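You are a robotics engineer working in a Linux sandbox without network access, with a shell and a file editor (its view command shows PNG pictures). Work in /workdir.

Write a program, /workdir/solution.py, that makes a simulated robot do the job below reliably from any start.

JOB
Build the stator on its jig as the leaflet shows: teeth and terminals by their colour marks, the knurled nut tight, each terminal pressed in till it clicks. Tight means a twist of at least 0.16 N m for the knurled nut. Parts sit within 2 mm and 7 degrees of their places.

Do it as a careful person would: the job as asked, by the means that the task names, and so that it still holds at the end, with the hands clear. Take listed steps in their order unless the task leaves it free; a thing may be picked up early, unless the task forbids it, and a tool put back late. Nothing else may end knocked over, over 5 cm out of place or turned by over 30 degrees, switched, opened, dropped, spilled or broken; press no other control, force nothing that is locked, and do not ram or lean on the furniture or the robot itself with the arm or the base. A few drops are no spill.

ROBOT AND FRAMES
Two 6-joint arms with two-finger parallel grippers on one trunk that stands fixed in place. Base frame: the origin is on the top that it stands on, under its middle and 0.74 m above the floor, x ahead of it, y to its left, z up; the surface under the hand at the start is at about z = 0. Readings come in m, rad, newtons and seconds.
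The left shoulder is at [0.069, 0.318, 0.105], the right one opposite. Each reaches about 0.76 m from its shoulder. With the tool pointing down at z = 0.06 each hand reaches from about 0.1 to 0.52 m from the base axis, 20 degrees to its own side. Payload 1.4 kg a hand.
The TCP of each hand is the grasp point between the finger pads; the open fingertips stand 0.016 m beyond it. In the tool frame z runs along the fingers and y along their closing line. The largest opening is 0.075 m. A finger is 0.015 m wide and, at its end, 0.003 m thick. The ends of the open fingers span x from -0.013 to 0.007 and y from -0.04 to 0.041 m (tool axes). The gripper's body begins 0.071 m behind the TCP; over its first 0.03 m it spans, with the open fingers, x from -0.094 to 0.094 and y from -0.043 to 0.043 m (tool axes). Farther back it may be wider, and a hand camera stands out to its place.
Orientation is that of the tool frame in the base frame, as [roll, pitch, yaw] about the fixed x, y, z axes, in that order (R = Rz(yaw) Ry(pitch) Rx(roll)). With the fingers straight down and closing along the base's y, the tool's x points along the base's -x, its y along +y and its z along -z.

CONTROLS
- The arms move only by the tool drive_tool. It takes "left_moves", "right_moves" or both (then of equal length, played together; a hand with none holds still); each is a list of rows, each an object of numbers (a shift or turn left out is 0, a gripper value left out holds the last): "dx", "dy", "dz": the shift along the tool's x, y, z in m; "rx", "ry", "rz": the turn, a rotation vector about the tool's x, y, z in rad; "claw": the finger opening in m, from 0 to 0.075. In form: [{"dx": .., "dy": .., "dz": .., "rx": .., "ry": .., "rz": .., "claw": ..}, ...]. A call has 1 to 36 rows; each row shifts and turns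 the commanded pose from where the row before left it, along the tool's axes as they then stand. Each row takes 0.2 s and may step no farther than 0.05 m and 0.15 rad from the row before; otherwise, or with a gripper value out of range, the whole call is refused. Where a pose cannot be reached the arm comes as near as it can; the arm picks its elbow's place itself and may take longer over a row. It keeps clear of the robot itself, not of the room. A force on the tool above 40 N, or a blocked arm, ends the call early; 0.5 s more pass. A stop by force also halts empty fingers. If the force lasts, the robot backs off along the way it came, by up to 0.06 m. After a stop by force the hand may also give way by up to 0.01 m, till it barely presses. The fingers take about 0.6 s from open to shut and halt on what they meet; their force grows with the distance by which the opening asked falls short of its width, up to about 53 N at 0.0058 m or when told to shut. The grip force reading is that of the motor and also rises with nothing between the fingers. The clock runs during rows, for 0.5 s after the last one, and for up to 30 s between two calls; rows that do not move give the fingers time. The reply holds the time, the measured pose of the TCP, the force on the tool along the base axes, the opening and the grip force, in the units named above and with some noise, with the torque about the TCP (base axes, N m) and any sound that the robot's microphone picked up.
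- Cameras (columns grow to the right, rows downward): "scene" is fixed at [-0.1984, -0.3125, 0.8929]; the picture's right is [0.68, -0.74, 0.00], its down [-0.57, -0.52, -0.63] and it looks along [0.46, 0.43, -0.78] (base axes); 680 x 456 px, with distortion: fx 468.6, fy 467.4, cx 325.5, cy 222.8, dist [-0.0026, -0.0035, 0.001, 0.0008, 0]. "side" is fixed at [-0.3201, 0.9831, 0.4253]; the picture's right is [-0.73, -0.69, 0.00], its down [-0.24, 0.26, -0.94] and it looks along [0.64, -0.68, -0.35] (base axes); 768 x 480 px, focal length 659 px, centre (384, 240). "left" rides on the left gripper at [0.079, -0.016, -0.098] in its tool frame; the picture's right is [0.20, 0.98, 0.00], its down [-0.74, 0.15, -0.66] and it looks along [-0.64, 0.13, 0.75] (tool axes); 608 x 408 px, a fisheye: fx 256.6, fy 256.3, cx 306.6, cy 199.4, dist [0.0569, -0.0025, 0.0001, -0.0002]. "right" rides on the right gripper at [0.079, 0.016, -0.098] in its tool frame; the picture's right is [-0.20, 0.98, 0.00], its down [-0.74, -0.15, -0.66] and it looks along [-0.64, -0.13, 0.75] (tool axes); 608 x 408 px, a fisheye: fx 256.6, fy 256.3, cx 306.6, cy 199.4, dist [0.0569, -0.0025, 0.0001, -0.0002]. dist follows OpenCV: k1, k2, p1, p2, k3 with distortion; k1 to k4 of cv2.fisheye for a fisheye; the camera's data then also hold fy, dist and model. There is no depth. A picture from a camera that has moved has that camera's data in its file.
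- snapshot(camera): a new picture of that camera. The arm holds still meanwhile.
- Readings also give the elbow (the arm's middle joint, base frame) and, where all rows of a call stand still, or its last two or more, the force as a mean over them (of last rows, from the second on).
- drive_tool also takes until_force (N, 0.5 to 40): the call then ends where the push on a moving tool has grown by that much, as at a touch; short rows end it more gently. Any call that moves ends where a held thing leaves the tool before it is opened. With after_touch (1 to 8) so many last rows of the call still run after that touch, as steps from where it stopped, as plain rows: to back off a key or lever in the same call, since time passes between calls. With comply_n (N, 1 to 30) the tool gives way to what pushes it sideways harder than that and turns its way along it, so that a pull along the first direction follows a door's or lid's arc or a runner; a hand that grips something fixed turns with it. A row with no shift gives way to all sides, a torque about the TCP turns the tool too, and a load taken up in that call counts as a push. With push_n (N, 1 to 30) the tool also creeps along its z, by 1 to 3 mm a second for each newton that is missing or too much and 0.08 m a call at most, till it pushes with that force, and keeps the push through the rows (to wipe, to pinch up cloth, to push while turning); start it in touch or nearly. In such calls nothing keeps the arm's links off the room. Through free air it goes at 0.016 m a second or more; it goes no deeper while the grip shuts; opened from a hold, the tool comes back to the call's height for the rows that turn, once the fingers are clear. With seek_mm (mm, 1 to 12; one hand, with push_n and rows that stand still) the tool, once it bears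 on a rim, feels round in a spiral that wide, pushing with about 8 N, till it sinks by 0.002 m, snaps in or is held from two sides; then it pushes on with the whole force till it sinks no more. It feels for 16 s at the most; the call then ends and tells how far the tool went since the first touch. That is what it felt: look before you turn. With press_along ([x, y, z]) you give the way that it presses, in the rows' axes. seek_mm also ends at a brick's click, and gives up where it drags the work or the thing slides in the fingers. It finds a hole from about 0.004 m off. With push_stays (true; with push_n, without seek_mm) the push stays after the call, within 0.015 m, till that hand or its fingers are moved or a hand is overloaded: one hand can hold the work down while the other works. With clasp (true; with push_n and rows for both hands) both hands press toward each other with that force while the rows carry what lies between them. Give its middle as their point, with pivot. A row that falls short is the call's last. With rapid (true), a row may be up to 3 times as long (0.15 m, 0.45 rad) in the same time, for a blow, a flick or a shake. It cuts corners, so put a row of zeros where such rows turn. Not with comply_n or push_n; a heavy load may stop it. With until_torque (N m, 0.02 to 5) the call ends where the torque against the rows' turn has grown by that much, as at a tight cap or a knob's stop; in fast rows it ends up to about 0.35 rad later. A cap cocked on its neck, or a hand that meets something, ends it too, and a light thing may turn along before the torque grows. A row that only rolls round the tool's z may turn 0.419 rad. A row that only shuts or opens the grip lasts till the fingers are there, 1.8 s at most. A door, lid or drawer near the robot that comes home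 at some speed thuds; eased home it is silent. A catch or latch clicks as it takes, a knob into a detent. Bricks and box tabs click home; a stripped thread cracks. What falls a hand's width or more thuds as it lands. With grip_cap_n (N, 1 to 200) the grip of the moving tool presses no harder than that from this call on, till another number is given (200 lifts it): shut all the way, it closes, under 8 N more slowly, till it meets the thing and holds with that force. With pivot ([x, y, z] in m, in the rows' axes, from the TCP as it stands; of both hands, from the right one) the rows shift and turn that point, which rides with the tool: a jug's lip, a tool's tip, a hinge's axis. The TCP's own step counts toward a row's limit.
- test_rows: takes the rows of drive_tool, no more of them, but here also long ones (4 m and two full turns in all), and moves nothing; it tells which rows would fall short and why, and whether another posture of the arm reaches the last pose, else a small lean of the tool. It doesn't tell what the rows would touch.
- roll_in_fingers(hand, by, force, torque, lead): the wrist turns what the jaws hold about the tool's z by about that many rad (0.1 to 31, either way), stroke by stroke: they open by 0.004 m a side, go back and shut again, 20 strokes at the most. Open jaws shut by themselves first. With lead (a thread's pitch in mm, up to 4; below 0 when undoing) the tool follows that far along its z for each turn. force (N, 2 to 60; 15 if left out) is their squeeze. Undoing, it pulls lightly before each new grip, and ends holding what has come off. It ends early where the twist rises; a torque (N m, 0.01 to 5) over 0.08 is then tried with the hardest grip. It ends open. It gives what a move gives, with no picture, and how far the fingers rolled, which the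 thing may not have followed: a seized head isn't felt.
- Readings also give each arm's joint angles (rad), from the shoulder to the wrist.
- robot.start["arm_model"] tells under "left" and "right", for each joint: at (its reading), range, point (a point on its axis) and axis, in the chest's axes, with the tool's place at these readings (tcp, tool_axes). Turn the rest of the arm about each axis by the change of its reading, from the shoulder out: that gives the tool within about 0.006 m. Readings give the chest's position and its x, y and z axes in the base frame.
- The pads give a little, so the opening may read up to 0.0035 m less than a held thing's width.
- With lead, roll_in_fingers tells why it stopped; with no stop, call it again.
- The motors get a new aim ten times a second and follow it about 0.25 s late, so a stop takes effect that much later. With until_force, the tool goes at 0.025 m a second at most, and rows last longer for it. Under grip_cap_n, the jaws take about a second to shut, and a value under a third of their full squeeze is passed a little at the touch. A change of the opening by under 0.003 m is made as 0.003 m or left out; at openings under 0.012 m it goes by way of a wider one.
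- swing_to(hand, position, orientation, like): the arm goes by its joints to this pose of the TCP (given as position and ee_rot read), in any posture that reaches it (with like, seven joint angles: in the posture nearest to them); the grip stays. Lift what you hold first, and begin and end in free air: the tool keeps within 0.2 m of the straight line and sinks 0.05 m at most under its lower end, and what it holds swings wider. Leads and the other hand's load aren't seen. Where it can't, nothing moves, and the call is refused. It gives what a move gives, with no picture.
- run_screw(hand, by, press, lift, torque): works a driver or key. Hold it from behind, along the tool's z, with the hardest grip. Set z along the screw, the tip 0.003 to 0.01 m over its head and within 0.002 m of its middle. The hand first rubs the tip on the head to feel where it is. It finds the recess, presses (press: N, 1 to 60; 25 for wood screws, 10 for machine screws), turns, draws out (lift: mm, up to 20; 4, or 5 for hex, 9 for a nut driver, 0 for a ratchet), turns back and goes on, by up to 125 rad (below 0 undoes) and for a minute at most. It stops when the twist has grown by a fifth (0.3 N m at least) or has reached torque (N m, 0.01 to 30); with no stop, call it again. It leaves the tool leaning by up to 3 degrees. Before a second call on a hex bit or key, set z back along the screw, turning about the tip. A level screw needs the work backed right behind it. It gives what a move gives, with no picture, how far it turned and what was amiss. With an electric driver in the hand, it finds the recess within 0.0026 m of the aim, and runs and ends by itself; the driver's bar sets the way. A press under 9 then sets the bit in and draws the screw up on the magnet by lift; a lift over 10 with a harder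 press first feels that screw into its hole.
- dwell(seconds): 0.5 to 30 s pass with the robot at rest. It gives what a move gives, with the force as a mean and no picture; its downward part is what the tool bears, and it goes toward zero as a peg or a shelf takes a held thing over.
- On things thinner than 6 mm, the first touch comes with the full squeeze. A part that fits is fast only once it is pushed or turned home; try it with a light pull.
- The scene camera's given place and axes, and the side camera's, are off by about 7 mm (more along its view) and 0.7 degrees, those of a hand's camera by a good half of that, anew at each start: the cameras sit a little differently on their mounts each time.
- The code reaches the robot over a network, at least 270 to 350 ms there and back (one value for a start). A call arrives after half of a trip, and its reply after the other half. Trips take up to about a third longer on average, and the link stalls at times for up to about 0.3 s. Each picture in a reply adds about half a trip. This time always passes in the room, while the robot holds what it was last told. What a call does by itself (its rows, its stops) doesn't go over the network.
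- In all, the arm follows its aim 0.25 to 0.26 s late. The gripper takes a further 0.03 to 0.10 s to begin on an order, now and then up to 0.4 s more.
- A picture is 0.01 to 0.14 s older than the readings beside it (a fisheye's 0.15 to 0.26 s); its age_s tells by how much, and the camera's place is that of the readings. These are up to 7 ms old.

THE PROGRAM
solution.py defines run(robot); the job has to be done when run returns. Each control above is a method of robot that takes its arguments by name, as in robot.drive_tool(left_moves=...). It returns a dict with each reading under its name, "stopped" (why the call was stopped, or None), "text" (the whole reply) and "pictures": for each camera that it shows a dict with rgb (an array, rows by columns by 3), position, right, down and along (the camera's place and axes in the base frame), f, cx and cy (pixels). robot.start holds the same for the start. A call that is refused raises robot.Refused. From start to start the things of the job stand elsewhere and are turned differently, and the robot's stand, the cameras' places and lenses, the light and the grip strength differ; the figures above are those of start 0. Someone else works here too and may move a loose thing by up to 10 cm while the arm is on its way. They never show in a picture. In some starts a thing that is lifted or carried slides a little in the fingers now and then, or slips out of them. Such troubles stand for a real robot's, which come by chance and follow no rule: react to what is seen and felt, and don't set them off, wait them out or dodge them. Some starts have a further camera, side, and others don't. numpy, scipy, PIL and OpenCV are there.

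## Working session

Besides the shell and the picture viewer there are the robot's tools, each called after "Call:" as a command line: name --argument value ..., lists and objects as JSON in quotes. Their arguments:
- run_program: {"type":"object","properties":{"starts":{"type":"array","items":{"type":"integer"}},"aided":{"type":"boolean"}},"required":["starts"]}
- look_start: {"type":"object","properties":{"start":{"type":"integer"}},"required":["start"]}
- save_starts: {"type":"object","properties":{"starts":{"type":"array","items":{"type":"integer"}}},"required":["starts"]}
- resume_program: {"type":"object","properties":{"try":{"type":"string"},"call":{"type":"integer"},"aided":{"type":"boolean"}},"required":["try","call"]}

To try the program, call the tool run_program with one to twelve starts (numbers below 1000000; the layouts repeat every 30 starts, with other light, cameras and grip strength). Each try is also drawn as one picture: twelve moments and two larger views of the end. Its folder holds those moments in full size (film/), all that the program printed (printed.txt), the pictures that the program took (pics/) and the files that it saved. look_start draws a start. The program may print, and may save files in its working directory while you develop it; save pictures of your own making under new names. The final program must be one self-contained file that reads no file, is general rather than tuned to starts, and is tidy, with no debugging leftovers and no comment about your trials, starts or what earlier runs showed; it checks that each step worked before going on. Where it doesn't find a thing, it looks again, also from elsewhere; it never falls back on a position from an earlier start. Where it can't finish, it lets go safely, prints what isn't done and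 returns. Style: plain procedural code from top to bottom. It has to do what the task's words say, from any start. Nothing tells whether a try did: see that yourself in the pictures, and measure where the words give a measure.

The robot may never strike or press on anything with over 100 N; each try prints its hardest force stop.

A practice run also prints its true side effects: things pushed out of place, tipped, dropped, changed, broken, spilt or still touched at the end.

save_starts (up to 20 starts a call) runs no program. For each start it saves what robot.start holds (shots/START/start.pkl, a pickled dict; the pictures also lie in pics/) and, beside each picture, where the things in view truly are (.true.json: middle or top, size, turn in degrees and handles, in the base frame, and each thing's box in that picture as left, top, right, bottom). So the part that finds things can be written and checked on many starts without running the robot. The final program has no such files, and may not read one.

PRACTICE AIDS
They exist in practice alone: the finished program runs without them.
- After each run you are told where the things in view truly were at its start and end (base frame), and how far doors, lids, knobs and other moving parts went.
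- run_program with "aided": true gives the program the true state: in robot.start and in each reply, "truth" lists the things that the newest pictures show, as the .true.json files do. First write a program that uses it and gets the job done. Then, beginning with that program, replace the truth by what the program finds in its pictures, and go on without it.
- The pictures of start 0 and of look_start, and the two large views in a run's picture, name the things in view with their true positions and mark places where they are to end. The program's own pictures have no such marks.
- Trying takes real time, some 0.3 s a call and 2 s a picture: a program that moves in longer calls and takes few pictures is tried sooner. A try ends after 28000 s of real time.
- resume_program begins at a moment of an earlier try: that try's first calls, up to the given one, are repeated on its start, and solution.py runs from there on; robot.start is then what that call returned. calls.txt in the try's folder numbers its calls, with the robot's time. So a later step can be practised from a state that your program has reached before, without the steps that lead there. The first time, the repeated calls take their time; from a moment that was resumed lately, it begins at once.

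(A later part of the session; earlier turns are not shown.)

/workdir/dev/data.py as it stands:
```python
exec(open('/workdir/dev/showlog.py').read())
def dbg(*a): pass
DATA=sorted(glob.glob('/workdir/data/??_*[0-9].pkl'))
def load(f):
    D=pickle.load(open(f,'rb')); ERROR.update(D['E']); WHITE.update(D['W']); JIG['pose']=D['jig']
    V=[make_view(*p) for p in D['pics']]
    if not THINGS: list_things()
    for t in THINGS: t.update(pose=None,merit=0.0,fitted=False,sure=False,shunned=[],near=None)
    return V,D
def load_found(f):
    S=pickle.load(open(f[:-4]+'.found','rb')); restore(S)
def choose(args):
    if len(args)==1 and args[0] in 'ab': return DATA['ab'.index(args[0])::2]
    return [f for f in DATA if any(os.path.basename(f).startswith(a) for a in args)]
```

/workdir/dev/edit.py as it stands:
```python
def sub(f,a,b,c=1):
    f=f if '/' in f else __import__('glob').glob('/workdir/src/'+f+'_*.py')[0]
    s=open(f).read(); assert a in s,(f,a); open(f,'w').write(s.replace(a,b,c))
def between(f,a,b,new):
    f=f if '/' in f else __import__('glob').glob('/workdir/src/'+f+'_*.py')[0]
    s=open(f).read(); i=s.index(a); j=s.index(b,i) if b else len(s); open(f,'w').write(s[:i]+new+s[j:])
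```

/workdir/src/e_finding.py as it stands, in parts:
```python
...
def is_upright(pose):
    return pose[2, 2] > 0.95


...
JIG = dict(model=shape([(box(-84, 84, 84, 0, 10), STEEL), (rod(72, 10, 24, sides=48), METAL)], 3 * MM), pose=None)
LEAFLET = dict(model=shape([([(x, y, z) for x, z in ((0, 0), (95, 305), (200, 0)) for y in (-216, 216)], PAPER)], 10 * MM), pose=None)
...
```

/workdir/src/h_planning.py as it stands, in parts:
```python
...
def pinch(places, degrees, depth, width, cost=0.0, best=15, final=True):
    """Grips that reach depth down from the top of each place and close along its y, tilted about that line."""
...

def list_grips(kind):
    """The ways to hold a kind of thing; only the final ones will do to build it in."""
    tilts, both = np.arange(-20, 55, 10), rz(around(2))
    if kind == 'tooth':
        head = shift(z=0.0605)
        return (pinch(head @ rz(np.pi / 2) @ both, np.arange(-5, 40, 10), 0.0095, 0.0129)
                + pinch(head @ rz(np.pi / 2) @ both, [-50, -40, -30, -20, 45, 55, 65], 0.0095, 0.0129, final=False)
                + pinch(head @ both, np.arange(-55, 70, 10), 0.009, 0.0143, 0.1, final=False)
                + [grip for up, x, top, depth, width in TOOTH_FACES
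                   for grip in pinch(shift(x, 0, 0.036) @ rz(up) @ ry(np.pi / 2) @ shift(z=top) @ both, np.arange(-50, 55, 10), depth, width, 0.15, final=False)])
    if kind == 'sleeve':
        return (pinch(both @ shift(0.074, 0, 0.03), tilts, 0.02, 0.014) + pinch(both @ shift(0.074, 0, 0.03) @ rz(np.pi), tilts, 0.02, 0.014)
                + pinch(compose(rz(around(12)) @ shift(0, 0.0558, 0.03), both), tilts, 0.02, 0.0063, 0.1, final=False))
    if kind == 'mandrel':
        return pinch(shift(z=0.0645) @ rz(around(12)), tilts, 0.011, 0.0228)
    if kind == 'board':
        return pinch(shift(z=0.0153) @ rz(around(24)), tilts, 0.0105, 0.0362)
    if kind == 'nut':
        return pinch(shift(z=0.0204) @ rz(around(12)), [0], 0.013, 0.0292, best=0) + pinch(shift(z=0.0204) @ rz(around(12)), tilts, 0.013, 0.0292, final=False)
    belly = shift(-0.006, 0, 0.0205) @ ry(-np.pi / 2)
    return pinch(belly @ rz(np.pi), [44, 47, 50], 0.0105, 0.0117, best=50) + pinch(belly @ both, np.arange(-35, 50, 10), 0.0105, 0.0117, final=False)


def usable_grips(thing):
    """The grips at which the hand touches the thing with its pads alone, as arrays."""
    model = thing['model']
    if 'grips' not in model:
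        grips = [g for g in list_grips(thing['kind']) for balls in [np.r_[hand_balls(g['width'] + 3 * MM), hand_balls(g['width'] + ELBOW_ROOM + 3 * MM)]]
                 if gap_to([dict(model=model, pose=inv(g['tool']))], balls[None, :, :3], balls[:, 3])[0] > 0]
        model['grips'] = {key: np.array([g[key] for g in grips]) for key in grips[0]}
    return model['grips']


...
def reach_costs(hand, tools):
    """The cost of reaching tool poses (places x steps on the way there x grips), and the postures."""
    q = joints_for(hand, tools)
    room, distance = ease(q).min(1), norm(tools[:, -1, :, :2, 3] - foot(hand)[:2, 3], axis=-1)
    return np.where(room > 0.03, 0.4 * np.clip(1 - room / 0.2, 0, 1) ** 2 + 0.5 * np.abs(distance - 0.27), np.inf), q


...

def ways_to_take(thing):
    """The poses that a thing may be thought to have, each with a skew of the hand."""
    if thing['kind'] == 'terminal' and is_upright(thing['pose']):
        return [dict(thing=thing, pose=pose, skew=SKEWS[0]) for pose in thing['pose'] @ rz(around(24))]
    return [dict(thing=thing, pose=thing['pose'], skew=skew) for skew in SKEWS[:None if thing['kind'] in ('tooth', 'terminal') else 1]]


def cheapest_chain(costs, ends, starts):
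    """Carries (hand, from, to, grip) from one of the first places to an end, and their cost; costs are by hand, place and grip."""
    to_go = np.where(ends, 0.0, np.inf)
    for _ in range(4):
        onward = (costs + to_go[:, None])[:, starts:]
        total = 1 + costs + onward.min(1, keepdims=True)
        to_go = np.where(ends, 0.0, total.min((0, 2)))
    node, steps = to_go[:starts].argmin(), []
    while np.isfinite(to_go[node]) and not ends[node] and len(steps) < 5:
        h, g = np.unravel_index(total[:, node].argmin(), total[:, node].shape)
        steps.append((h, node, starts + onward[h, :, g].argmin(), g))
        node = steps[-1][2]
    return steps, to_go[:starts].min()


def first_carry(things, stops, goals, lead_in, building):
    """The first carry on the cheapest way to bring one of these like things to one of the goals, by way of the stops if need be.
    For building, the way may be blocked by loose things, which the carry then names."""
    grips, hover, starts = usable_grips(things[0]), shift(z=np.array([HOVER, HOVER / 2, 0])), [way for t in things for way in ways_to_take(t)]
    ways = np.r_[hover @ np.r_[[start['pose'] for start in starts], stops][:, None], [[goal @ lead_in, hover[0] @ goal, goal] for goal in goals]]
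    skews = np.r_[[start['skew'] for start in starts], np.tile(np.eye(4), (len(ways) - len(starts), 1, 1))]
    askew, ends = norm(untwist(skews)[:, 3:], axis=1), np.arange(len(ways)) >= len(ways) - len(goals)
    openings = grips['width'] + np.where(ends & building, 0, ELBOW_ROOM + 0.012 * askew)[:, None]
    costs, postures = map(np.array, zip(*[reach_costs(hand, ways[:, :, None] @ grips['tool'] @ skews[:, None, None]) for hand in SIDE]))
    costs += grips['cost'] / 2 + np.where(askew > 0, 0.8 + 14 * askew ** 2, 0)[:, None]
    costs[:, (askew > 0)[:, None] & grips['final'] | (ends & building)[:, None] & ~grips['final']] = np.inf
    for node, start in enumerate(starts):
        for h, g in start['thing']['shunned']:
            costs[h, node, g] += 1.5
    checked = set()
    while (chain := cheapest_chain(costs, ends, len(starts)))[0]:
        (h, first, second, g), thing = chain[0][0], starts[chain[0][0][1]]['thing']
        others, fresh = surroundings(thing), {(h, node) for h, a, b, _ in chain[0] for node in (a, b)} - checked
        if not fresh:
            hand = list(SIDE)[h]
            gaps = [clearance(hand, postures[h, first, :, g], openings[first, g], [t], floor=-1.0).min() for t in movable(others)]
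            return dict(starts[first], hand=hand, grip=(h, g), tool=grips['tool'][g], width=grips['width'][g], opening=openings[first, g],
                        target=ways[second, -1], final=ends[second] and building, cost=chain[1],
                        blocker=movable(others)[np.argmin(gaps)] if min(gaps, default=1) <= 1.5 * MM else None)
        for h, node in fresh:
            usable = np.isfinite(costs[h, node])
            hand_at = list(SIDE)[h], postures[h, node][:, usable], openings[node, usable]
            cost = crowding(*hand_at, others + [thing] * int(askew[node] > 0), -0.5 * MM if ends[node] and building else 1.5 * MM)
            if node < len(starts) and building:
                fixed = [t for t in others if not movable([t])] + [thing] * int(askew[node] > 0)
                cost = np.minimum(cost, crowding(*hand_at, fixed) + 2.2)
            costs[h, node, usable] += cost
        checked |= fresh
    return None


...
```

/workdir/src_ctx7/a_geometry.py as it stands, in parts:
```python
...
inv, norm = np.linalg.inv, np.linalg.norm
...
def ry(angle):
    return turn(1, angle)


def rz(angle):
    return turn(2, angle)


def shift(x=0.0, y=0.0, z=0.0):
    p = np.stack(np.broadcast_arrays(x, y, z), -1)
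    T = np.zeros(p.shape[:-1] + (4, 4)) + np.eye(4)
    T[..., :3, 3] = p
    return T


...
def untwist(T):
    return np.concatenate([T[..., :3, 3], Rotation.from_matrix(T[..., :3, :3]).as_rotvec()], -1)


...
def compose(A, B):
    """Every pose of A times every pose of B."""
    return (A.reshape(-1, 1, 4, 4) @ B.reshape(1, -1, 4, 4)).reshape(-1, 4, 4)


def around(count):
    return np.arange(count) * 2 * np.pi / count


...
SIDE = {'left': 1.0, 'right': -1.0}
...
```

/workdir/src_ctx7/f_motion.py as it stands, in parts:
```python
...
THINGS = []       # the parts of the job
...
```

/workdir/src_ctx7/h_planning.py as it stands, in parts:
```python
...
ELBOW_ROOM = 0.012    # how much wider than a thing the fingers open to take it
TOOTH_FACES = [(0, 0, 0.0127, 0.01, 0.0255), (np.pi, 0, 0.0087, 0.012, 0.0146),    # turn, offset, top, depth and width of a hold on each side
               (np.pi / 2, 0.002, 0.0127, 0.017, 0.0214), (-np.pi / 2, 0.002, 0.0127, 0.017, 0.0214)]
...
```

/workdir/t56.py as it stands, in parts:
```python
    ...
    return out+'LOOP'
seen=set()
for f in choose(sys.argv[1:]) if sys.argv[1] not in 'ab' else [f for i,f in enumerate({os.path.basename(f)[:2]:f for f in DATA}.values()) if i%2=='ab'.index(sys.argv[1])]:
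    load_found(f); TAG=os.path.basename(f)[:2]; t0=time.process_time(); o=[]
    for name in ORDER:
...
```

```bash
cd /workdir; export OMP_NUM_THREADS=1 OPENBLAS_NUM_THREADS=1; cat > /tmp/ed.py <<'E'
exec(open('/workdir/dev/edit.py').read())
between('h',"def list_grips","def usable_grips",'''def list_grips(kind):
    """The ways to hold a kind of thing; only the final ones will do to build it in."""
    tilts, both, crosswise = np.arange(-20, 55, 10), rz(around(2)), rz(around(2) + np.pi / 2)
    if kind == 'tooth':
        head = shift(z=0.0605)
        grips = (pinch(head @ crosswise, np.arange(-5, 40, 10), 0.0095, 0.0129)
                 + pinch(head @ crosswise, [-50, -40, -30, -20, 45, 55, 65], 0.0095, 0.0129, final=False)
                 + pinch(head @ both, np.arange(-55, 70, 10), 0.009, 0.0143, 0.1, final=False))
        for up, x, top, depth, width in TOOTH_FACES:
            face = shift(x) @ rz(up) @ ry(np.pi / 2) @ shift(z=top)
            grips += pinch(shift(z=0.036) @ face @ both, np.arange(-50, 55, 10), depth, width, 0.15, final=False)
            grips += pinch(shift(z=0.03025) @ face @ crosswise, [-20, 0, 20, 40], 0.018, 0.0605, 0.6, final=False)
        return grips
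    if kind == 'terminal':
        belly = shift(-0.006, 0, 0.0205) @ ry(-np.pi / 2)
        return (pinch(belly @ rz(np.pi), [44, 47, 50], 0.0105, 0.0117, best=50) + pinch(belly @ both, np.arange(-35, 50, 10), 0.0105, 0.0117, final=False)
                + pinch(shift(z=-0.0032) @ belly @ crosswise, np.arange(-35, 50, 10), 0.0105, 0.0346, 0.6, final=False))
    if kind == 'sleeve':
        return (pinch(compose(both @ shift(0.074, 0, 0.03), both), tilts, 0.02, 0.014)
                + pinch(compose(rz(around(12)) @ shift(0, 0.0558, 0.03), both), tilts, 0.02, 0.0063, 0.1, final=False))
    top, depth, width = dict(mandrel=(0.0645, 0.011, 0.0228), board=(0.0153, 0.0105, 0.0362), nut=(0.0204, 0.013, 0.0292))[kind]
    boss = shift(z=top) @ rz(around(24 if kind == 'board' else 12))
    return pinch(boss, [0] if kind == 'nut' else tilts, depth, width, best=0 if kind == 'nut' else 15) + pinch(boss, tilts + 5, depth, width, final=False)


''')
between('h',"def ways_to_take","def cheapest_chain",'''def ways_to_take(thing):
    """The poses that a thing may be thought to have, each with a skew of the hand, the room between its fingers and a cost."""
    if thing['kind'] == 'terminal' and is_upright(thing['pose']):
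        return [dict(thing=thing, pose=pose, skew=SKEWS[0], room=ELBOW_ROOM, cost=0.0) for pose in thing['pose'] @ rz(around(24))]
    return [dict(thing=thing, pose=thing['pose'], skew=skew, room=room + 0.012 * angle, cost=cost + 0.8 * (angle > 0.01) + 14 * angle ** 2)
            for skew, angle in zip(SKEWS, norm(untwist(SKEWS)[:, 3:], axis=1)) for room, cost in ((ELBOW_ROOM, 0.0), (0.0055, 1.0))]


''')
between('h',"    skews = np.r_","    checked = set()",'''    skews, rooms = np.tile(np.eye(4), (len(ways), 1, 1)), np.full(len(ways), ELBOW_ROOM)
    skews[:len(starts)], rooms[:len(starts)] = [start['skew'] for start in starts], [start['room'] for start in starts]
    askew, ends = skews[:, 1, 1] < 0.999, np.arange(len(ways)) >= len(ways) - len(goals)
    openings = grips['width'] + np.where(ends & building, 0, rooms)[:, None]
    costs, postures = map(np.array, zip(*[reach_costs(hand, ways[:, :, None] @ grips['tool'] @ skews[:, None, None]) for hand in SIDE]))
    costs += grips['cost'] / 2
    costs[:, askew[:, None] & grips['final'] | (ends & building)[:, None] & ~grips['final'] | (openings > 0.075)] = np.inf
    for node, start in enumerate(starts):
        costs[:, node] += start['cost']
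        for h, g in start['thing']['shunned']:
            costs[h, node, g] += 1.5
''')
sub('h',"others + [thing] * int(askew[node] > 0)","others + [thing] * int(askew[node])")
sub('h',"[thing] * int(askew[node] > 0)","[thing] * int(askew[node])")
s=open('t56.py').read()
s=s.replace("+('~%d'","+('!' if p['room']<0.0119 else '')+('~%d'").replace("load_found(f); TAG","load_found(f); jiggle(); TAG")
s=s.replace("seen=set()","""def jiggle():
    j=float(os.environ.get('J',0)); rng=np.random.default_rng(int(os.environ.get('SEED',0)))
    X=shift(*rng.normal(0,j*0.006,2))@rz(rng.normal(0,j*0.015))
    X=shift(*JIG['pose'][:2,3])@X@shift(*-JIG['pose'][:2,3])
    JIG['pose']=X@JIG['pose']; LEAFLET['pose']=X@LEAFLET['pose']
    for t in THINGS:
        if t['pose'] is not None: t['pose']=shift(*rng.normal(0,j*0.001,3)*[1,1,0.5])@X@t['pose']
""")
open('t56.py','w').write(s)
E
python3 /tmp/ed.py; rm data/fail_*; (python3 t56.py a > v/a.txt 2>&1 &  python3 t56.py b > v/b.txt 2>&1; wait); sort v/a.txt v/b.txt | grep -E "FAIL|LOOP|~|!|\[|Error" | cut -c1-260
```

```text
01 18 l l l r7l l l l r l l r2l l43~20l S:l M:l B:l N:r23l B:l11l Y:l15l R:r8l
04 14 r r r r r r r r r r r r_141~10r S:l M:r B:r N:r B:r Y:r R:r8r
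08 14 l r r l l l l r_141r l r l r_45r S:l M:l B:r N:r B:l38~10l Y:r7r R:r8r
16 10 l l r7l r21~10l l l r l_58l l l l l S:l M:l B:l N:r23l B:l Y:l8l R:r
20 18 l l l r_16r l l l l l l l l S:l M:l B:r N:r103l B:l20~20l Y:l8l R:r
```

```bash
cd /workdir; ls; wc -l src/*; cat build.sh; cat dev/main.py dev/spy.py dev/edit.py
```

```text
__pycache__
build.sh
data
dev
mont.py
mt.py
pics
runs
shots
sl.py
solution.py
src
src_ctx6
src_ctx7
start0
t1.py
t10.py
t11.py
t12.py
t13.py
t14.py
t15.py
t16.py
t17.py
t18.py
t19.py
t2.py
t20.py
t21.py
t22.py
t23.py
t24.py
t25.py
t26.py
t27.py
t28.py
t29.py
t3.py
t30.py
t31.py
t32.py
t33.py
t34.py
t35.py
t36.py
t37.py
t4.py
t40.py
t41.py
t42.py
t43.py
t44.py
t45.py
t46.py
t47.py
t48.py
t49.py
t5.py
t50.py
t51.py
t52.py
t53.py
t54.py
t55.py
t56.py
t57.py
t58.py
t59.py
t6.py
t60.py
t7.py
t8.py
t9.py
v
zt.py
   124 src/a_geometry.py
   122 src/b_models.py
   188 src/c_vision.py
   139 src/d_calibration.py
   304 src/e_finding.py
   302 src/f_motion.py
    69 src/g_survey.py
   174 src/h_planning.py
   159 src/i_handling.py
   172 src/j_building.py
   148 src/k_nut.py
   109 src/l_job.py
  2010 total
#!/bin/bash
cd /workdir; cat src/[a-y]_*.py "$@" > solution.py; python3 -m py_compile solution.py && wc -l solution.py
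def run(robot):
    robot=Spy(robot)
    try:
        if not resumed():
            survey(robot); checkpoint('survey')
            dbg('missing',[t['name'] for t in THINGS if t['pose'] is None])
        run_job(robot)
    except Exception:
        import traceback; dbg(traceback.format_exc())
    finally:
        dbg('END t',SPY.last.get('t')); save_log()
import pickle, time, os, json
np.set_printoptions(precision=4, suppress=True, linewidth=200)
_LOG=open('debug.txt','w',buffering=1)
def dbg(*a):
    print(f'[{SPY.n}]',*[round(float(x),3) if isinstance(x,(float,np.floating)) else x for x in a],file=_LOG)
def mm(T):
    v=untwist(T); return f"({' '.join(f'{x*1e3:.1f}' for x in v[:3])} | {' '.join(f'{x:.1f}' for x in np.degrees(v[3:]))})"
class Spy:
    def __init__(s,robot):
        global SPY; SPY=s
        s.r=robot; s.start=robot.start; s.Refused=robot.Refused; s.n=0; s.log=[]; s.servo=[]; s.last=robot.start; s.loud=False; s.truth=None
    def __getattr__(s,name):
        def call(**k):
            r=getattr(s.r,name)(**k); s.n+=1
            if name=='snapshot':
                h=k['camera']; s.log.append(dict(h=h,pic=r['pictures'][h],truth=r.get('truth'),r=s.last,name='',n=s.n,state=state())); s.truth=r.get('truth')
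            else:
                if 't' in r: s.last=r
                extra={a:b for a,b in r.items() if not a.startswith(('left_','right_','chest')) and 'joints allow' not in a and a not in ('t','text','pictures','truth','stops so far') and b is not None}
                if extra or s.loud:
                    h=k.get('hand') or ('left' if 'left_moves' in k else 'right')
                    dbg('  call',name,h,{a:b for a,b in k.items() if 'moves' not in a},'t',r.get('t'),'F',r.get(h+'_ft_force'),'w',r.get(h+'_grip_width'),extra)
            return r
        return call
def state():
    return dict(n=SPY.n,t=SPY.last.get('t'),ERROR={h:e.copy() for h,e in ERROR.items()},WHITE=dict(WHITE),LENS=dict(LENS),jig=JIG['pose'],
        things=[{k:v for k,v in t.items() if k!='model'} for t in THINGS],leaflet=LEAFLET['pose'],
        arm={h:dict(a,reply=None,holds=None if a['holds'] is None else [t is a['holds'] for t in THINGS].index(True)) for h,a in ARM.items()})
def restore(S):
    ERROR.update(S['ERROR']); WHITE.update(S['WHITE']); LENS.update(S['LENS']); JIG['pose']=S['jig']; LEAFLET['pose']=S['leaflet']
    if not THINGS: list_things()
    for t,u in zip(THINGS,S['things']): t.update(u)
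    FIXTURES[:]=robot_fixtures()+[JIG,LEAFLET]; CRUISE['height']=OVER_TEETH
    for h,a in S['arm'].items(): ARM[h].update(a,holds=None if a['holds'] is None else THINGS[a['holds']])
def checkpoint(name):
    pickle.dump(state(),open(f'ck_{SPY.n}.pkl','wb')); dbg('== checkpoint',name,'t',SPY.last.get('t'))
def resumed():
    """state of the run that is being resumed, if any: the checkpoint whose arm postures match"""
    import glob
    if SPY.start.get('t',9)<1: return False
    r=SPY.r.dwell(seconds=0.5); best=(9,None,None)
    for f in sorted(glob.glob('/workdir/runs/*/ck_*.pkl')):
        S=pickle.load(open(f,'rb'))
        d=sum(np.abs(read_joints(r,h)-S['arm'][h]['joints']).sum() for h in SIDE)+0.01*abs(S.get('t',r['t']-5)-r['t'])
        if d<best[0]: best=(d,f,S)
    S=best[2]; restore(S); SPY.n=S['n']+1; SPY.last=r; dbg('resumed',best[:2])
    for h in SIDE:
        ARM[h].setdefault('sent',ARM[h]['aim']); ARM[h].setdefault('adrift',False); note(r,h)
    return True
def save_log(): pickle.dump(SPY.log,open('log.pkl','wb')); pickle.dump(SPY.servo,open('servo.pkl','wb'))
def truths(names=('nut','board','mandrel')):
    T=SPY.truth or []
    T=T['things'] if isinstance(T,dict) else T
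    return ' '.join(f"{t['name'].split()[-1 if 'terminal' not in t['name'] else 0]}{t['centre']}{t['yaw']:.0f}/{t['tilt']}" for t in T if any(n in t['name'] for n in names))
def sub(f,a,b,c=1):
    f=f if '/' in f else __import__('glob').glob('/workdir/src/'+f+'_*.py')[0]
    s=open(f).read(); assert a in s,(f,a); open(f,'w').write(s.replace(a,b,c))
def between(f,a,b,new):
    f=f if '/' in f else __import__('glob').glob('/workdir/src/'+f+'_*.py')[0]
    s=open(f).read(); i=s.index(a); j=s.index(b,i) if b else len(s); open(f,'w').write(s[:i]+new+s[j:])
```

```bash
cd /workdir; cat src/a_*.py src/b_*.py
```

```text
import cv2
import numpy as np
from scipy.linalg import block_diag
from scipy.optimize import least_squares
from scipy.spatial import ConvexHull
from scipy.spatial.transform import Rotation

inv, norm = np.linalg.inv, np.linalg.norm
MM = 0.001


# ---------------------------------------------------------------- poses (4 x 4, may be stacked)

def turn(axis, angle):
    c, s = np.cos(angle), np.sin(angle)
    T = np.zeros(np.shape(angle) + (4, 4)) + np.eye(4)
    i, j = (axis + 1) % 3, (axis + 2) % 3
    T[..., i, i], T[..., i, j], T[..., j, i], T[..., j, j] = c, -s, s, c
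    return T


def rx(angle):
    return turn(0, angle)


def ry(angle):
    return turn(1, angle)


def rz(angle):
    return turn(2, angle)


def shift(x=0.0, y=0.0, z=0.0):
    p = np.stack(np.broadcast_arrays(x, y, z), -1)
    T = np.zeros(p.shape[:-1] + (4, 4)) + np.eye(4)
    T[..., :3, 3] = p
    return T


def twist(v):
    """The pose for a shift and a rotation vector."""
    T = shift(*v[:3])
    T[..., :3, :3] = Rotation.from_rotvec(np.array(v[3:6]).T).as_matrix()
    return T


def untwist(T):
    return np.concatenate([T[..., :3, 3], Rotation.from_matrix(T[..., :3, :3]).as_rotvec()], -1)


def apply(T, points):
    return points @ np.swapaxes(T[..., :3, :3], -1, -2) + (T[..., None, :3, 3] if T.ndim > 2 else T[:3, 3])


def unit(v):
    return v / (norm(v, axis=-1, keepdims=True) + 1e-12)


def grid(*axes):
    return np.stack(np.meshgrid(*axes, indexing='ij'), -1).reshape(-1, len(axes))


def compose(A, B):
    """Every pose of A times every pose of B."""
    return (A.reshape(-1, 1, 4, 4) @ B.reshape(1, -1, 4, 4)).reshape(-1, 4, 4)


def around(count):
    return np.arange(count) * 2 * np.pi / count


DOWN = ry(np.pi)


# ---------------------------------------------------------------- the arms

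SIDE = {'left': 1.0, 'right': -1.0}
LOW = np.array([-2.583, -1.536, 0.035, -1.536, 0.035, -2.059])
HIGH = np.array([3.019, 2.059, 3.054, 1.536, 3.107, 2.059])
WRIST_TO_TCP = shift(0.044, 0, 0.1662)


def foot(hand):
    return shift(0.06, 0.3 * SIDE[hand])


def links(hand, q):
    """The frames of shoulder, elbow, wrist pitch, wrist centre and tool."""
    s, q = SIDE[hand], np.moveaxis(q, -1, 0)
    shoulder = foot(hand) @ rz(-s * q[0]) @ shift(0.02, 0, 0.105) @ ry(q[1])
    elbow = shoulder @ shift(z=0.264) @ ry(q[2] - np.pi / 2)
    pitch = elbow @ shift(0.245, 0, 0.06) @ ry(q[3] - np.pi / 2)
    wrist = pitch @ shift(z=-0.074) @ rx(s * (q[4] - np.pi / 2))
    return shoulder, elbow, pitch, wrist, wrist @ rz(s * q[5]) @ DOWN @ WRIST_TO_TCP


def forward(hand, q):
    return links(hand, q)[-1]


def inverse(hand, T):
    """The joint angles for a tool pose; NaN where it is too far."""
    s = SIDE[hand]
    wrist = inv(foot(hand) @ shift(z=0.105)) @ T @ inv(WRIST_TO_TCP)
    x, y, z = np.moveaxis(wrist[..., :3, 3], -1, 0)
    heading = np.arctan2(y, x)
    M = rz(-heading) @ wrist @ DOWN
    pitch = np.arctan2(M[..., 0, 2], M[..., 2, 2])
    r, z = np.hypot(x, y) - 0.02 + 0.074 * np.sin(pitch), z + 0.074 * np.cos(pitch)
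    a, b, d = 0.264, np.hypot(0.245, 0.06), np.hypot(r, z)
    with np.errstate(invalid='ignore'):
        q2 = np.arctan2(r, z) - np.arccos((a * a + d * d - b * b) / (2 * a * d))
        q3 = np.arccos((d * d - a * a - b * b) / (2 * a * b)) + np.arctan2(0.06, 0.245)
    q5 = np.pi / 2 - s * np.arcsin(np.clip(M[..., 1, 2], -1, 1))
    q6 = s * np.arctan2(M[..., 1, 0], M[..., 1, 1])
    return np.stack([-s * heading, q2, q3, pitch + np.pi - q2 - q3, q5, q6], -1)


def slack(q):
    """How far the nearest joint is from its limit; below 0 out of reach."""
    return np.nan_to_num(np.minimum(q - LOW, HIGH - q).min(-1), nan=-1.0)


# ---------------------------------------------------------------- shapes of the things (in mm)

RED, YELLOW, BLUE, COPPER, BRASS, GREEN, STEEL, DARK, METAL, PAPER, BACKGROUND = range(11)
COLOUR_NAMES = ('red', 'yellow', 'blue')
TINT = np.array([[170, 42, 38], [195, 155, 35], [38, 78, 165], [115, 58, 28], [135, 95, 35],
                 [30, 100, 52], [90, 90, 90], [42, 42, 42], [125, 125, 125], [220, 220, 220], [140, 140, 140]], float)


def box(x0, x1, half_y, z0, z1):
    return grid([x0, x1], [-half_y, half_y], [z0, z1])


def lathe(profile, x=0.0, y=0.0, sides=40):
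    """The corners of a round body from (radius, height) pairs."""
    return np.array([[x + r * np.cos(a), y + r * np.sin(a), z] for r, z in profile for a in around(sides) + np.pi / sides])


def rod(radius, z0, z1, x=0.0, y=0.0, sides=32):
    return lathe([(radius, z0), (radius, z1)], x, y, sides)


def ring(profile, sides):
    corners = lathe(profile, sides=sides).reshape(len(profile), sides, 3)
    return [np.r_[corners[:, i - 1], corners[:, i]] for i in range(sides)]


def shape(solids, step=1.5 * MM):
    """Convex solids (corners, material) as planes, with sample points on their edges and faces."""
    planes, edges, owner, skin = [], [], [], []
    rng = np.random.default_rng(0)
    for index, (corners, material) in enumerate(solids):
        hull = ConvexHull(np.array(corners, float) * MM)
        normals = hull.equations[:, :3]
        planes.append(np.unique(hull.equations.round(6), axis=0))
        for k, simplex in enumerate(hull.simplices):
            for j, other in enumerate(hull.neighbors[k]):
                if other > k and normals[k] @ normals[other] < 0.99999:
                    a, b = hull.points[np.delete(simplex, j)]
                    count = max(1, int(norm(b - a) / step + 0.5))
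                    edges += [(a + (b - a) * (i + 0.5) / count, (b - a) / count, normals[k], normals[other]) for i in range(count)]
                    owner += [index] * count
            a, b, c = hull.points[simplex]
            count = int(norm(np.cross(b - a, c - a)) / 2 / (2.5 * step) ** 2 + rng.random())
            skin += [(*(w @ hull.points[simplex]), *normals[k], material) for w in rng.dirichlet([1, 1, 1], count)]
    most = max(map(len, planes))
    skin = np.array(skin)
    return dict(planes=np.array([np.resize(p, (most, 4)) for p in planes]), edges=np.array(edges), owner=np.array(owner),
                material=np.array([m for _, m in solids] + [BACKGROUND]), corners=[np.array(c, float) * MM for c, _ in solids],
                skin=skin[:, :3], normals=skin[:, 3:6], paint=skin[:, 6].astype(int), patch=(2.5 * step) ** 2)


def first_hit(model, eye, rays):
    """Which solid each ray meets first (-1: none), and after how many ray lengths."""
    planes = model['planes']
    slope = (rays @ planes[..., :3].reshape(-1, 3).T).reshape(len(rays), *planes.shape[:2])
    t = -(planes[..., 3] + planes[..., :3] @ eye) / np.where(np.abs(slope) < 1e-12, 1e-12, slope)
    enter, leave = np.where(slope < 0, t, 0).max(2), np.where(slope >= 0, t, np.inf).min(2)
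    enter = np.where(enter < leave, enter, np.inf)
    return np.where(np.isfinite(enter.min(1)), enter.argmin(1), -1), enter.min(1)



SIGHT_LINES = unit(grid(*[np.arange(-2, 3)] * 3)[np.abs(grid(*[np.arange(-2, 3)] * 3)).max(1) == 2])


def part(solids, step=1.5 * MM, count=260):
    """A shape with a few points on its outside, and how much of each shows along every line of sight."""
    model = shape(solids, step)
    planes, lifted = model['planes'], model['skin'] + 0.2 * MM * model['normals']
    bare = np.nonzero((np.einsum('spk,nk->nsp', planes[..., :3], lifted) + planes[..., 3]).max(2).min(1) > 0)[0]
    bare = np.random.default_rng(0).permutation(bare)
    share = np.minimum(1, count / 3 / np.bincount(model['paint'][bare]).clip(1))[model['paint'][bare]]
    chosen = np.random.default_rng(1).random(len(bare)) < share
    bare, area = bare[chosen], model['patch'] / share[chosen]
    dots, normals = model['skin'][bare], model['normals'][bare]
    shows = []
    for line in SIGHT_LINES:
        alike = [model['material'][first_hit(model, line, dots + 1.2 * MM * aside - line)[0]] == model['paint'][bare]
                 for aside in np.linalg.svd(line[None])[2][[1, 2, 1, 2]] * [[1], [1], [-1], [-1]]]
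        shows.append(area * np.maximum(normals @ line, 0) * (first_hit(model, line, dots - line)[1] > 0.9995) * np.mean(alike, 0) ** 3)
    corners = np.concatenate(model['corners'])
    extremes = corners[np.unique((corners @ SIGHT_LINES.T).argmax(0))]
    return dict(model, dots=dots, paint=model['paint'][bare], shows=np.array(shows, np.float32), hull=extremes,
                outer=np.r_[extremes, dots[::2]], middle=(corners.min(0) + corners.max(0)) / 2)


def tooth(colour):
    """A wound tooth, its foot at the origin and its back toward x."""
    back = [(np.sqrt(51.74 ** 2 - y * y) - 39, y, z) for y in np.linspace(-12.75, 12.75, 7) for z in (8.6, 48.2)]
    coil = [(x, side * (1.7 + 4 * np.cos(a)), z + up * 4 * np.sin(a))
            for x in (-4.4, 4.45) for side in (1, -1) for z, up in ((52, 1), (5.3, -1)) for a in (0, 0.5, 1, 1.57)]
    return part([(box(-8.7, -6.4, 7.3, 8.6, 48.2), STEEL), (np.r_[back, grid([6.45], [-11.6, 11.6], [8.6, 48.2])], STEEL),
                 (box(-6.4, -4.4, 7.1, 0, 60.5), colour), (box(4.45, 6.45, 7.2, 0, 60.5), colour),
                 (box(0.75, 4.45, 7.2, 58.7, 60.5), colour), (coil, COPPER)])


def sleeve():
    handles = [np.r_[box(58 * s, 84 * s, 7, 8, 28), box(58 * s, 84 * s, 5, 6, 30), box(58 * s, 86 * s, 5, 8, 28)] for s in (1, -1)]
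    return part([(c, METAL) for c in ring([(52.7, 0), (59, 0), (59, 29), (58, 30), (52.7, 30)], 36)] + [(c, DARK) for c in handles], 3 * MM)


def mandrel():
    return part([(lathe([(29.3, 0), (29.3, 50.5), (28.3, 51.5)]), STEEL),
                 (lathe([(11.4, 51.5), (11.4, 63.5), (10.4, 64.5)], sides=24), METAL), (rod(3.5, 64.5, 82, sides=12), METAL)], 2 * MM)


SOCKETS = {colour: rz(np.radians(angle)) @ shift(0.035) for colour, angle in ((RED, 180), (YELLOW, -60), (BLUE, 60))}


def board():
    sockets = [(rod(6.75, 2, 11.5, *T[:2, 3] / MM, 20), colour) for colour, T in SOCKETS.items()]
    return part([(rod(46.7, 0, 2, sides=48), GREEN), (rod(18.1, 2, 15.3), DARK)] + sockets)


def nut():
    return part([(lathe([(13.4, 4.5), (14.6, 5.7), (14.6, 19.2), (13.4, 20.4)], sides=32), BRASS), (rod(11.2, 0, 4.5), STEEL)])


def terminal(colour):
    """A terminal, the tip of its long pin at the origin."""
    return part([(lathe([(5.85, 8), (5.85, 29), (4.85, 30)], sides=20), colour),
                 (lathe([(1.6, 0), (2.4, 0.8), (2.4, 8)], sides=12), BRASS), (rod(2.1, 30, 34.6, sides=12), BRASS)], 0.8 * MM)
```

```bash
cd /workdir; cat src/h_*.py
```

```text
# ---------------------------------------------------------------- grips, and which hand takes a thing where

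HOVER = 0.025
ELBOW_ROOM = 0.012    # how much wider than a thing the fingers open to take it
TOOTH_FACES = [(0, 0, 0.0127, 0.01, 0.0255), (np.pi, 0, 0.0087, 0.0195, 0.0255),    # turn, offset, top, depth and width of a hold on each side
               (np.pi / 2, 0.002, 0.0127, 0.017, 0.0214), (-np.pi / 2, 0.002, 0.0127, 0.017, 0.0214)]
PAD = np.array([(x, 0, 15.7 - up) for up in range(30) for x in np.arange(6.7, -4.2 - 0.92 * up, -0.9)]) * MM

# a small thing in a tight corner is taken askew, by up to 30 degrees, and turns flat to the pads as they shut
SKEWS = shift(z=0.011) @ twist(np.array([[0, 0, 0, angle * np.cos(a), 0, angle * np.sin(a)] for angle in np.radians([0, 10, 20, 30])
                                         for a in around(12 if angle else 1)]).T) @ shift(z=-0.011)


def pinch(places, degrees, depth, width, cost=0.0, best=15, final=True):
    """Grips that reach depth down from the top of each place and close along its y, tilted about that line."""
    tilts = np.radians(degrees)
    turned = DOWN @ ry(-tilts)
    pads = apply(turned, PAD)
    lowest = pads[..., 2].min(1)
    aside = np.average(pads[..., 0], 1, pads[..., 2] < lowest[:, None] + depth)
    tools = compose(places, shift(-aside, 0, -depth - lowest) @ turned)
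    costs = np.resize(cost + 0.4 * (tilts - np.radians(best)) ** 2, len(tools))
    return [dict(tool=tool, width=width, cost=c, final=final) for tool, c in zip(tools, costs)]


def list_grips(kind):
    """The ways to hold a kind of thing; only the final ones will do to build it in."""
    tilts, both, crosswise = np.arange(-20, 55, 10), rz(around(2)), rz(around(2) + np.pi / 2)
    if kind == 'tooth':
        head = shift(z=0.0605)
        grips = (pinch(head @ crosswise, np.arange(-5, 40, 10), 0.0095, 0.0129)
                 + pinch(head @ crosswise, [-50, -40, -30, -20, 45, 55, 65], 0.0095, 0.0129, final=False)
                 + pinch(head @ both, np.arange(-55, 70, 10), 0.009, 0.0143, 0.1, final=False))
        for up, x, top, depth, width in TOOTH_FACES:
            face = shift(x) @ rz(up) @ ry(np.pi / 2) @ shift(z=top)
            grips += pinch(shift(z=0.036) @ face @ both, np.arange(-50, 55, 10), depth, width, 0.15, final=False)
            grips += pinch(shift(z=0.03025) @ face @ crosswise, [-20, 0, 20, 40], 0.018, 0.0605, 0.6, final=False)
        return grips
    if kind == 'terminal':
        belly = shift(-0.006, 0, 0.0205) @ ry(-np.pi / 2)
        return (pinch(belly @ rz(np.pi), [44, 47, 50], 0.0105, 0.0117, best=50) + pinch(belly @ both, np.arange(-35, 50, 10), 0.0105, 0.0117, final=False)
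                + pinch(shift(z=-0.0032) @ belly @ crosswise, np.arange(-35, 50, 10), 0.0105, 0.0346, 0.6, final=False))
    if kind == 'sleeve':
        return (pinch(compose(both @ shift(0.074, 0, 0.03), both), tilts, 0.02, 0.014)
                + pinch(compose(rz(around(12)) @ shift(0, 0.0558, 0.03), both), tilts, 0.02, 0.0063, 0.1, final=False))
    top, depth, width = dict(mandrel=(0.0645, 0.011, 0.0228), board=(0.0153, 0.0105, 0.0362), nut=(0.0204, 0.013, 0.0292))[kind]
    boss = shift(z=top) @ rz(around(24 if kind == 'board' else 12))
    return pinch(boss, [0] if kind == 'nut' else tilts, depth, width, best=0 if kind == 'nut' else 15) + pinch(boss, tilts + 5, depth, width, final=False)


def usable_grips(thing):
    """The grips at which the hand touches the thing with its pads alone, as arrays."""
    model = thing['model']
    if 'grips' not in model:
        grips = [g for g in list_grips(thing['kind']) for balls in [np.r_[hand_balls(g['width'] + 3 * MM), hand_balls(g['width'] + ELBOW_ROOM + 3 * MM)]]
                 if gap_to([dict(model=model, pose=inv(g['tool']))], balls[None, :, :3], balls[:, 3])[0] > 0]
        model['grips'] = {key: np.array([g[key] for g in grips]) for key in grips[0]}
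    return model['grips']


def ease(q):
    """How far a posture is from the joints' limits, from the stretched arm and from one so folded that the hand meets it."""
    folded = q[..., 2] + 0.51 * q[..., 3] + 0.25 * np.exp(-q[..., 5] ** 2)
    return np.minimum(slack(q), np.nan_to_num(np.minimum(q[..., 2] - 0.42, 3.22 - folded), nan=-1.0))


def free_spots(thing, count=45):
    """Poses, spread over the table, in which a thing could be set down for a while."""
    cells = grid(np.arange(0.13, 0.47, 0.015), JIG['pose'][1, 3] + np.arange(-0.5, 0.5, 0.015), [0.005])
    cells = cells[np.min([norm(cells - base['pose'][:3, 3], axis=1) for base in robot_fixtures()], axis=0) > 0.19]
    radius = norm(thing['model']['hull'][:, :2], axis=1).max() + (0.04 if thing['kind'] == 'tooth' else 0.015)
    room = gap_to(surroundings(thing), cells[:, None], enough=radius + 0.02) - radius
    fair = room > min(0, np.sort(room)[-3 * count])
    cells, room = cells[fair], room[fair]
    chosen = [room.argmax()]
    while len(chosen) < min(count, len(cells)):
        chosen.append((norm(cells[:, None] - cells[chosen], axis=2).min(1) + room).argmax())
    rests = [FALLEN_TERMINAL if thing['kind'] == 'terminal' else np.eye(4)]
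    if thing['kind'] == 'tooth' and not is_upright(thing['pose']):
        rests.append(max((lying(*side) for side in TOOTH_SIDES), key=lambda rest: rest[2, :3] @ thing['pose'][2, :3]))
    return compose(shift(*cells[chosen, :2].T), compose(rz(around(12)), np.array(rests)))


def reach_costs(hand, tools):
    """The cost of reaching tool poses (places x steps on the way there x grips), and the postures."""
    q = joints_for(hand, tools)
    room, distance = ease(q).min(1), norm(tools[:, -1, :, :2, 3] - foot(hand)[:2, 3], axis=-1)
    return np.where(room > 0.03, 0.4 * np.clip(1 - room / 0.2, 0, 1) ** 2 + 0.5 * np.abs(distance - 0.27), np.inf), q


def crowding(hand, q, openings, bodies, least=1.5 * MM):
    """The cost of coming near to the bodies with the hand in these postures (steps x grips x joints)."""
    gaps = np.zeros(len(openings))
    for opening in set(openings):
        these = openings == opening
        gaps[these] = clearance(hand, q[:, these].reshape(-1, 6), opening, bodies, floor=-0.006).reshape(len(q), -1).min(0)
    return np.where(gaps > least, 0.6 * np.clip(1 - (gaps - least) / 0.008, 0, 1) ** 2, np.inf)


def movable(things):
    return [t for t in things if t.get('kind') not in (None, *FLAT) and not t['fitted']]


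def ways_to_take(thing):
    """The poses that a thing may be thought to have, each with a skew of the hand, the room between its fingers and a cost."""
    if thing['kind'] == 'terminal' and is_upright(thing['pose']):
        return [dict(thing=thing, pose=pose, skew=SKEWS[0], room=ELBOW_ROOM, cost=0.0) for pose in thing['pose'] @ rz(around(24))]
    return [dict(thing=thing, pose=thing['pose'], skew=skew, room=room + 0.012 * angle, cost=cost + 0.8 * (angle > 0.01) + 14 * angle ** 2)
            for skew, angle in zip(SKEWS, norm(untwist(SKEWS)[:, 3:], axis=1)) for room, cost in ((ELBOW_ROOM, 0.0), (0.0055, 1.0))]


def cheapest_chain(costs, ends, starts):
    """Carries (hand, from, to, grip) from one of the first places to an end, and their cost; costs are by hand, place and grip."""
    to_go = np.where(ends, 0.0, np.inf)
    for _ in range(4):
        onward = (costs + to_go[:, None])[:, starts:]
        total = 1 + costs + onward.min(1, keepdims=True)
        to_go = np.where(ends, 0.0, total.min((0, 2)))
    node, steps = to_go[:starts].argmin(), []
    while np.isfinite(to_go[node]) and not ends[node] and len(steps) < 5:
        h, g = np.unravel_index(total[:, node].argmin(), total[:, node].shape)
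        steps.append((h, node, starts + onward[h, :, g].argmin(), g))
        node = steps[-1][2]
    return steps, to_go[:starts].min()


def first_carry(things, stops, goals, lead_in, building):
    """The first carry on the cheapest way to bring one of these like things to one of the goals, by way of the stops if need be.
    For building, the way may be blocked by loose things, which the carry then names."""
    grips, hover, starts = usable_grips(things[0]), shift(z=np.array([HOVER, HOVER / 2, 0])), [way for t in things for way in ways_to_take(t)]
    ways = np.r_[hover @ np.r_[[start['pose'] for start in starts], stops][:, None], [[goal @ lead_in, hover[0] @ goal, goal] for goal in goals]]
    skews, rooms = np.tile(np.eye(4), (len(ways), 1, 1)), np.full(len(ways), ELBOW_ROOM)
    skews[:len(starts)], rooms[:len(starts)] = [start['skew'] for start in starts], [start['room'] for start in starts]
    askew, ends = skews[:, 1, 1] < 0.999, np.arange(len(ways)) >= len(ways) - len(goals)
    openings = grips['width'] + np.where(ends & building, 0, rooms)[:, None]
    costs, postures = map(np.array, zip(*[reach_costs(hand, ways[:, :, None] @ grips['tool'] @ skews[:, None, None]) for hand in SIDE]))
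    costs += grips['cost'] / 2
    costs[:, askew[:, None] & grips['final'] | (ends & building)[:, None] & ~grips['final'] | (openings > 0.075)] = np.inf
    for node, start in enumerate(starts):
        costs[:, node] += start['cost']
        for h, g in start['thing']['shunned']:
            costs[h, node, g] += 1.5
    checked = set()
    while (chain := cheapest_chain(costs, ends, len(starts)))[0]:
        (h, first, second, g), thing = chain[0][0], starts[chain[0][0][1]]['thing']
        others, fresh = surroundings(thing), {(h, node) for h, a, b, _ in chain[0] for node in (a, b)} - checked
        if not fresh:
            hand = list(SIDE)[h]
            gaps = [clearance(hand, postures[h, first, :, g], openings[first, g], [t], floor=-1.0).min() for t in movable(others)]
            return dict(starts[first], hand=hand, grip=(h, g), tool=grips['tool'][g], width=grips['width'][g], opening=openings[first, g],
                        target=ways[second, -1], final=ends[second] and building, cost=chain[1],
                        blocker=movable(others)[np.argmin(gaps)] if min(gaps, default=1) <= 1.5 * MM else None)
        for h, node in fresh:
            usable = np.isfinite(costs[h, node])
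            hand_at = list(SIDE)[h], postures[h, node][:, usable], openings[node, usable]
            cost = crowding(*hand_at, others + [thing] * int(askew[node]), -0.5 * MM if ends[node] and building else 1.5 * MM)
            if node < len(starts) and building:
                fixed = [t for t in others if not movable([t])] + [thing] * int(askew[node])
                cost = np.minimum(cost, crowding(*hand_at, fixed) + 2.2)
            costs[h, node, usable] += cost
        checked |= fresh
    return None


def plan(things, goals, lead_in):
    """The next carry for one of these like things: to a goal, to a free spot for a new grip, or of a thing that is in the way."""
    step = first_carry(things, np.zeros((0, 4, 4)), goals, lead_in, True)
    if step is None or step['cost'] > 3.0:
        step = first_carry(things, free_spots(min(things, key=lambda t: middle(t)[2])), goals, lead_in, True)
    if step and step['blocker']:
        spots = free_spots(step['blocker'])
        spots = spots[norm(spots[:, :3, 3] - middle(step['thing']), axis=1) > 0.13]
        return first_carry([step['blocker']], spots[:0], spots, shift(z=HOVER), False)
    return step
```

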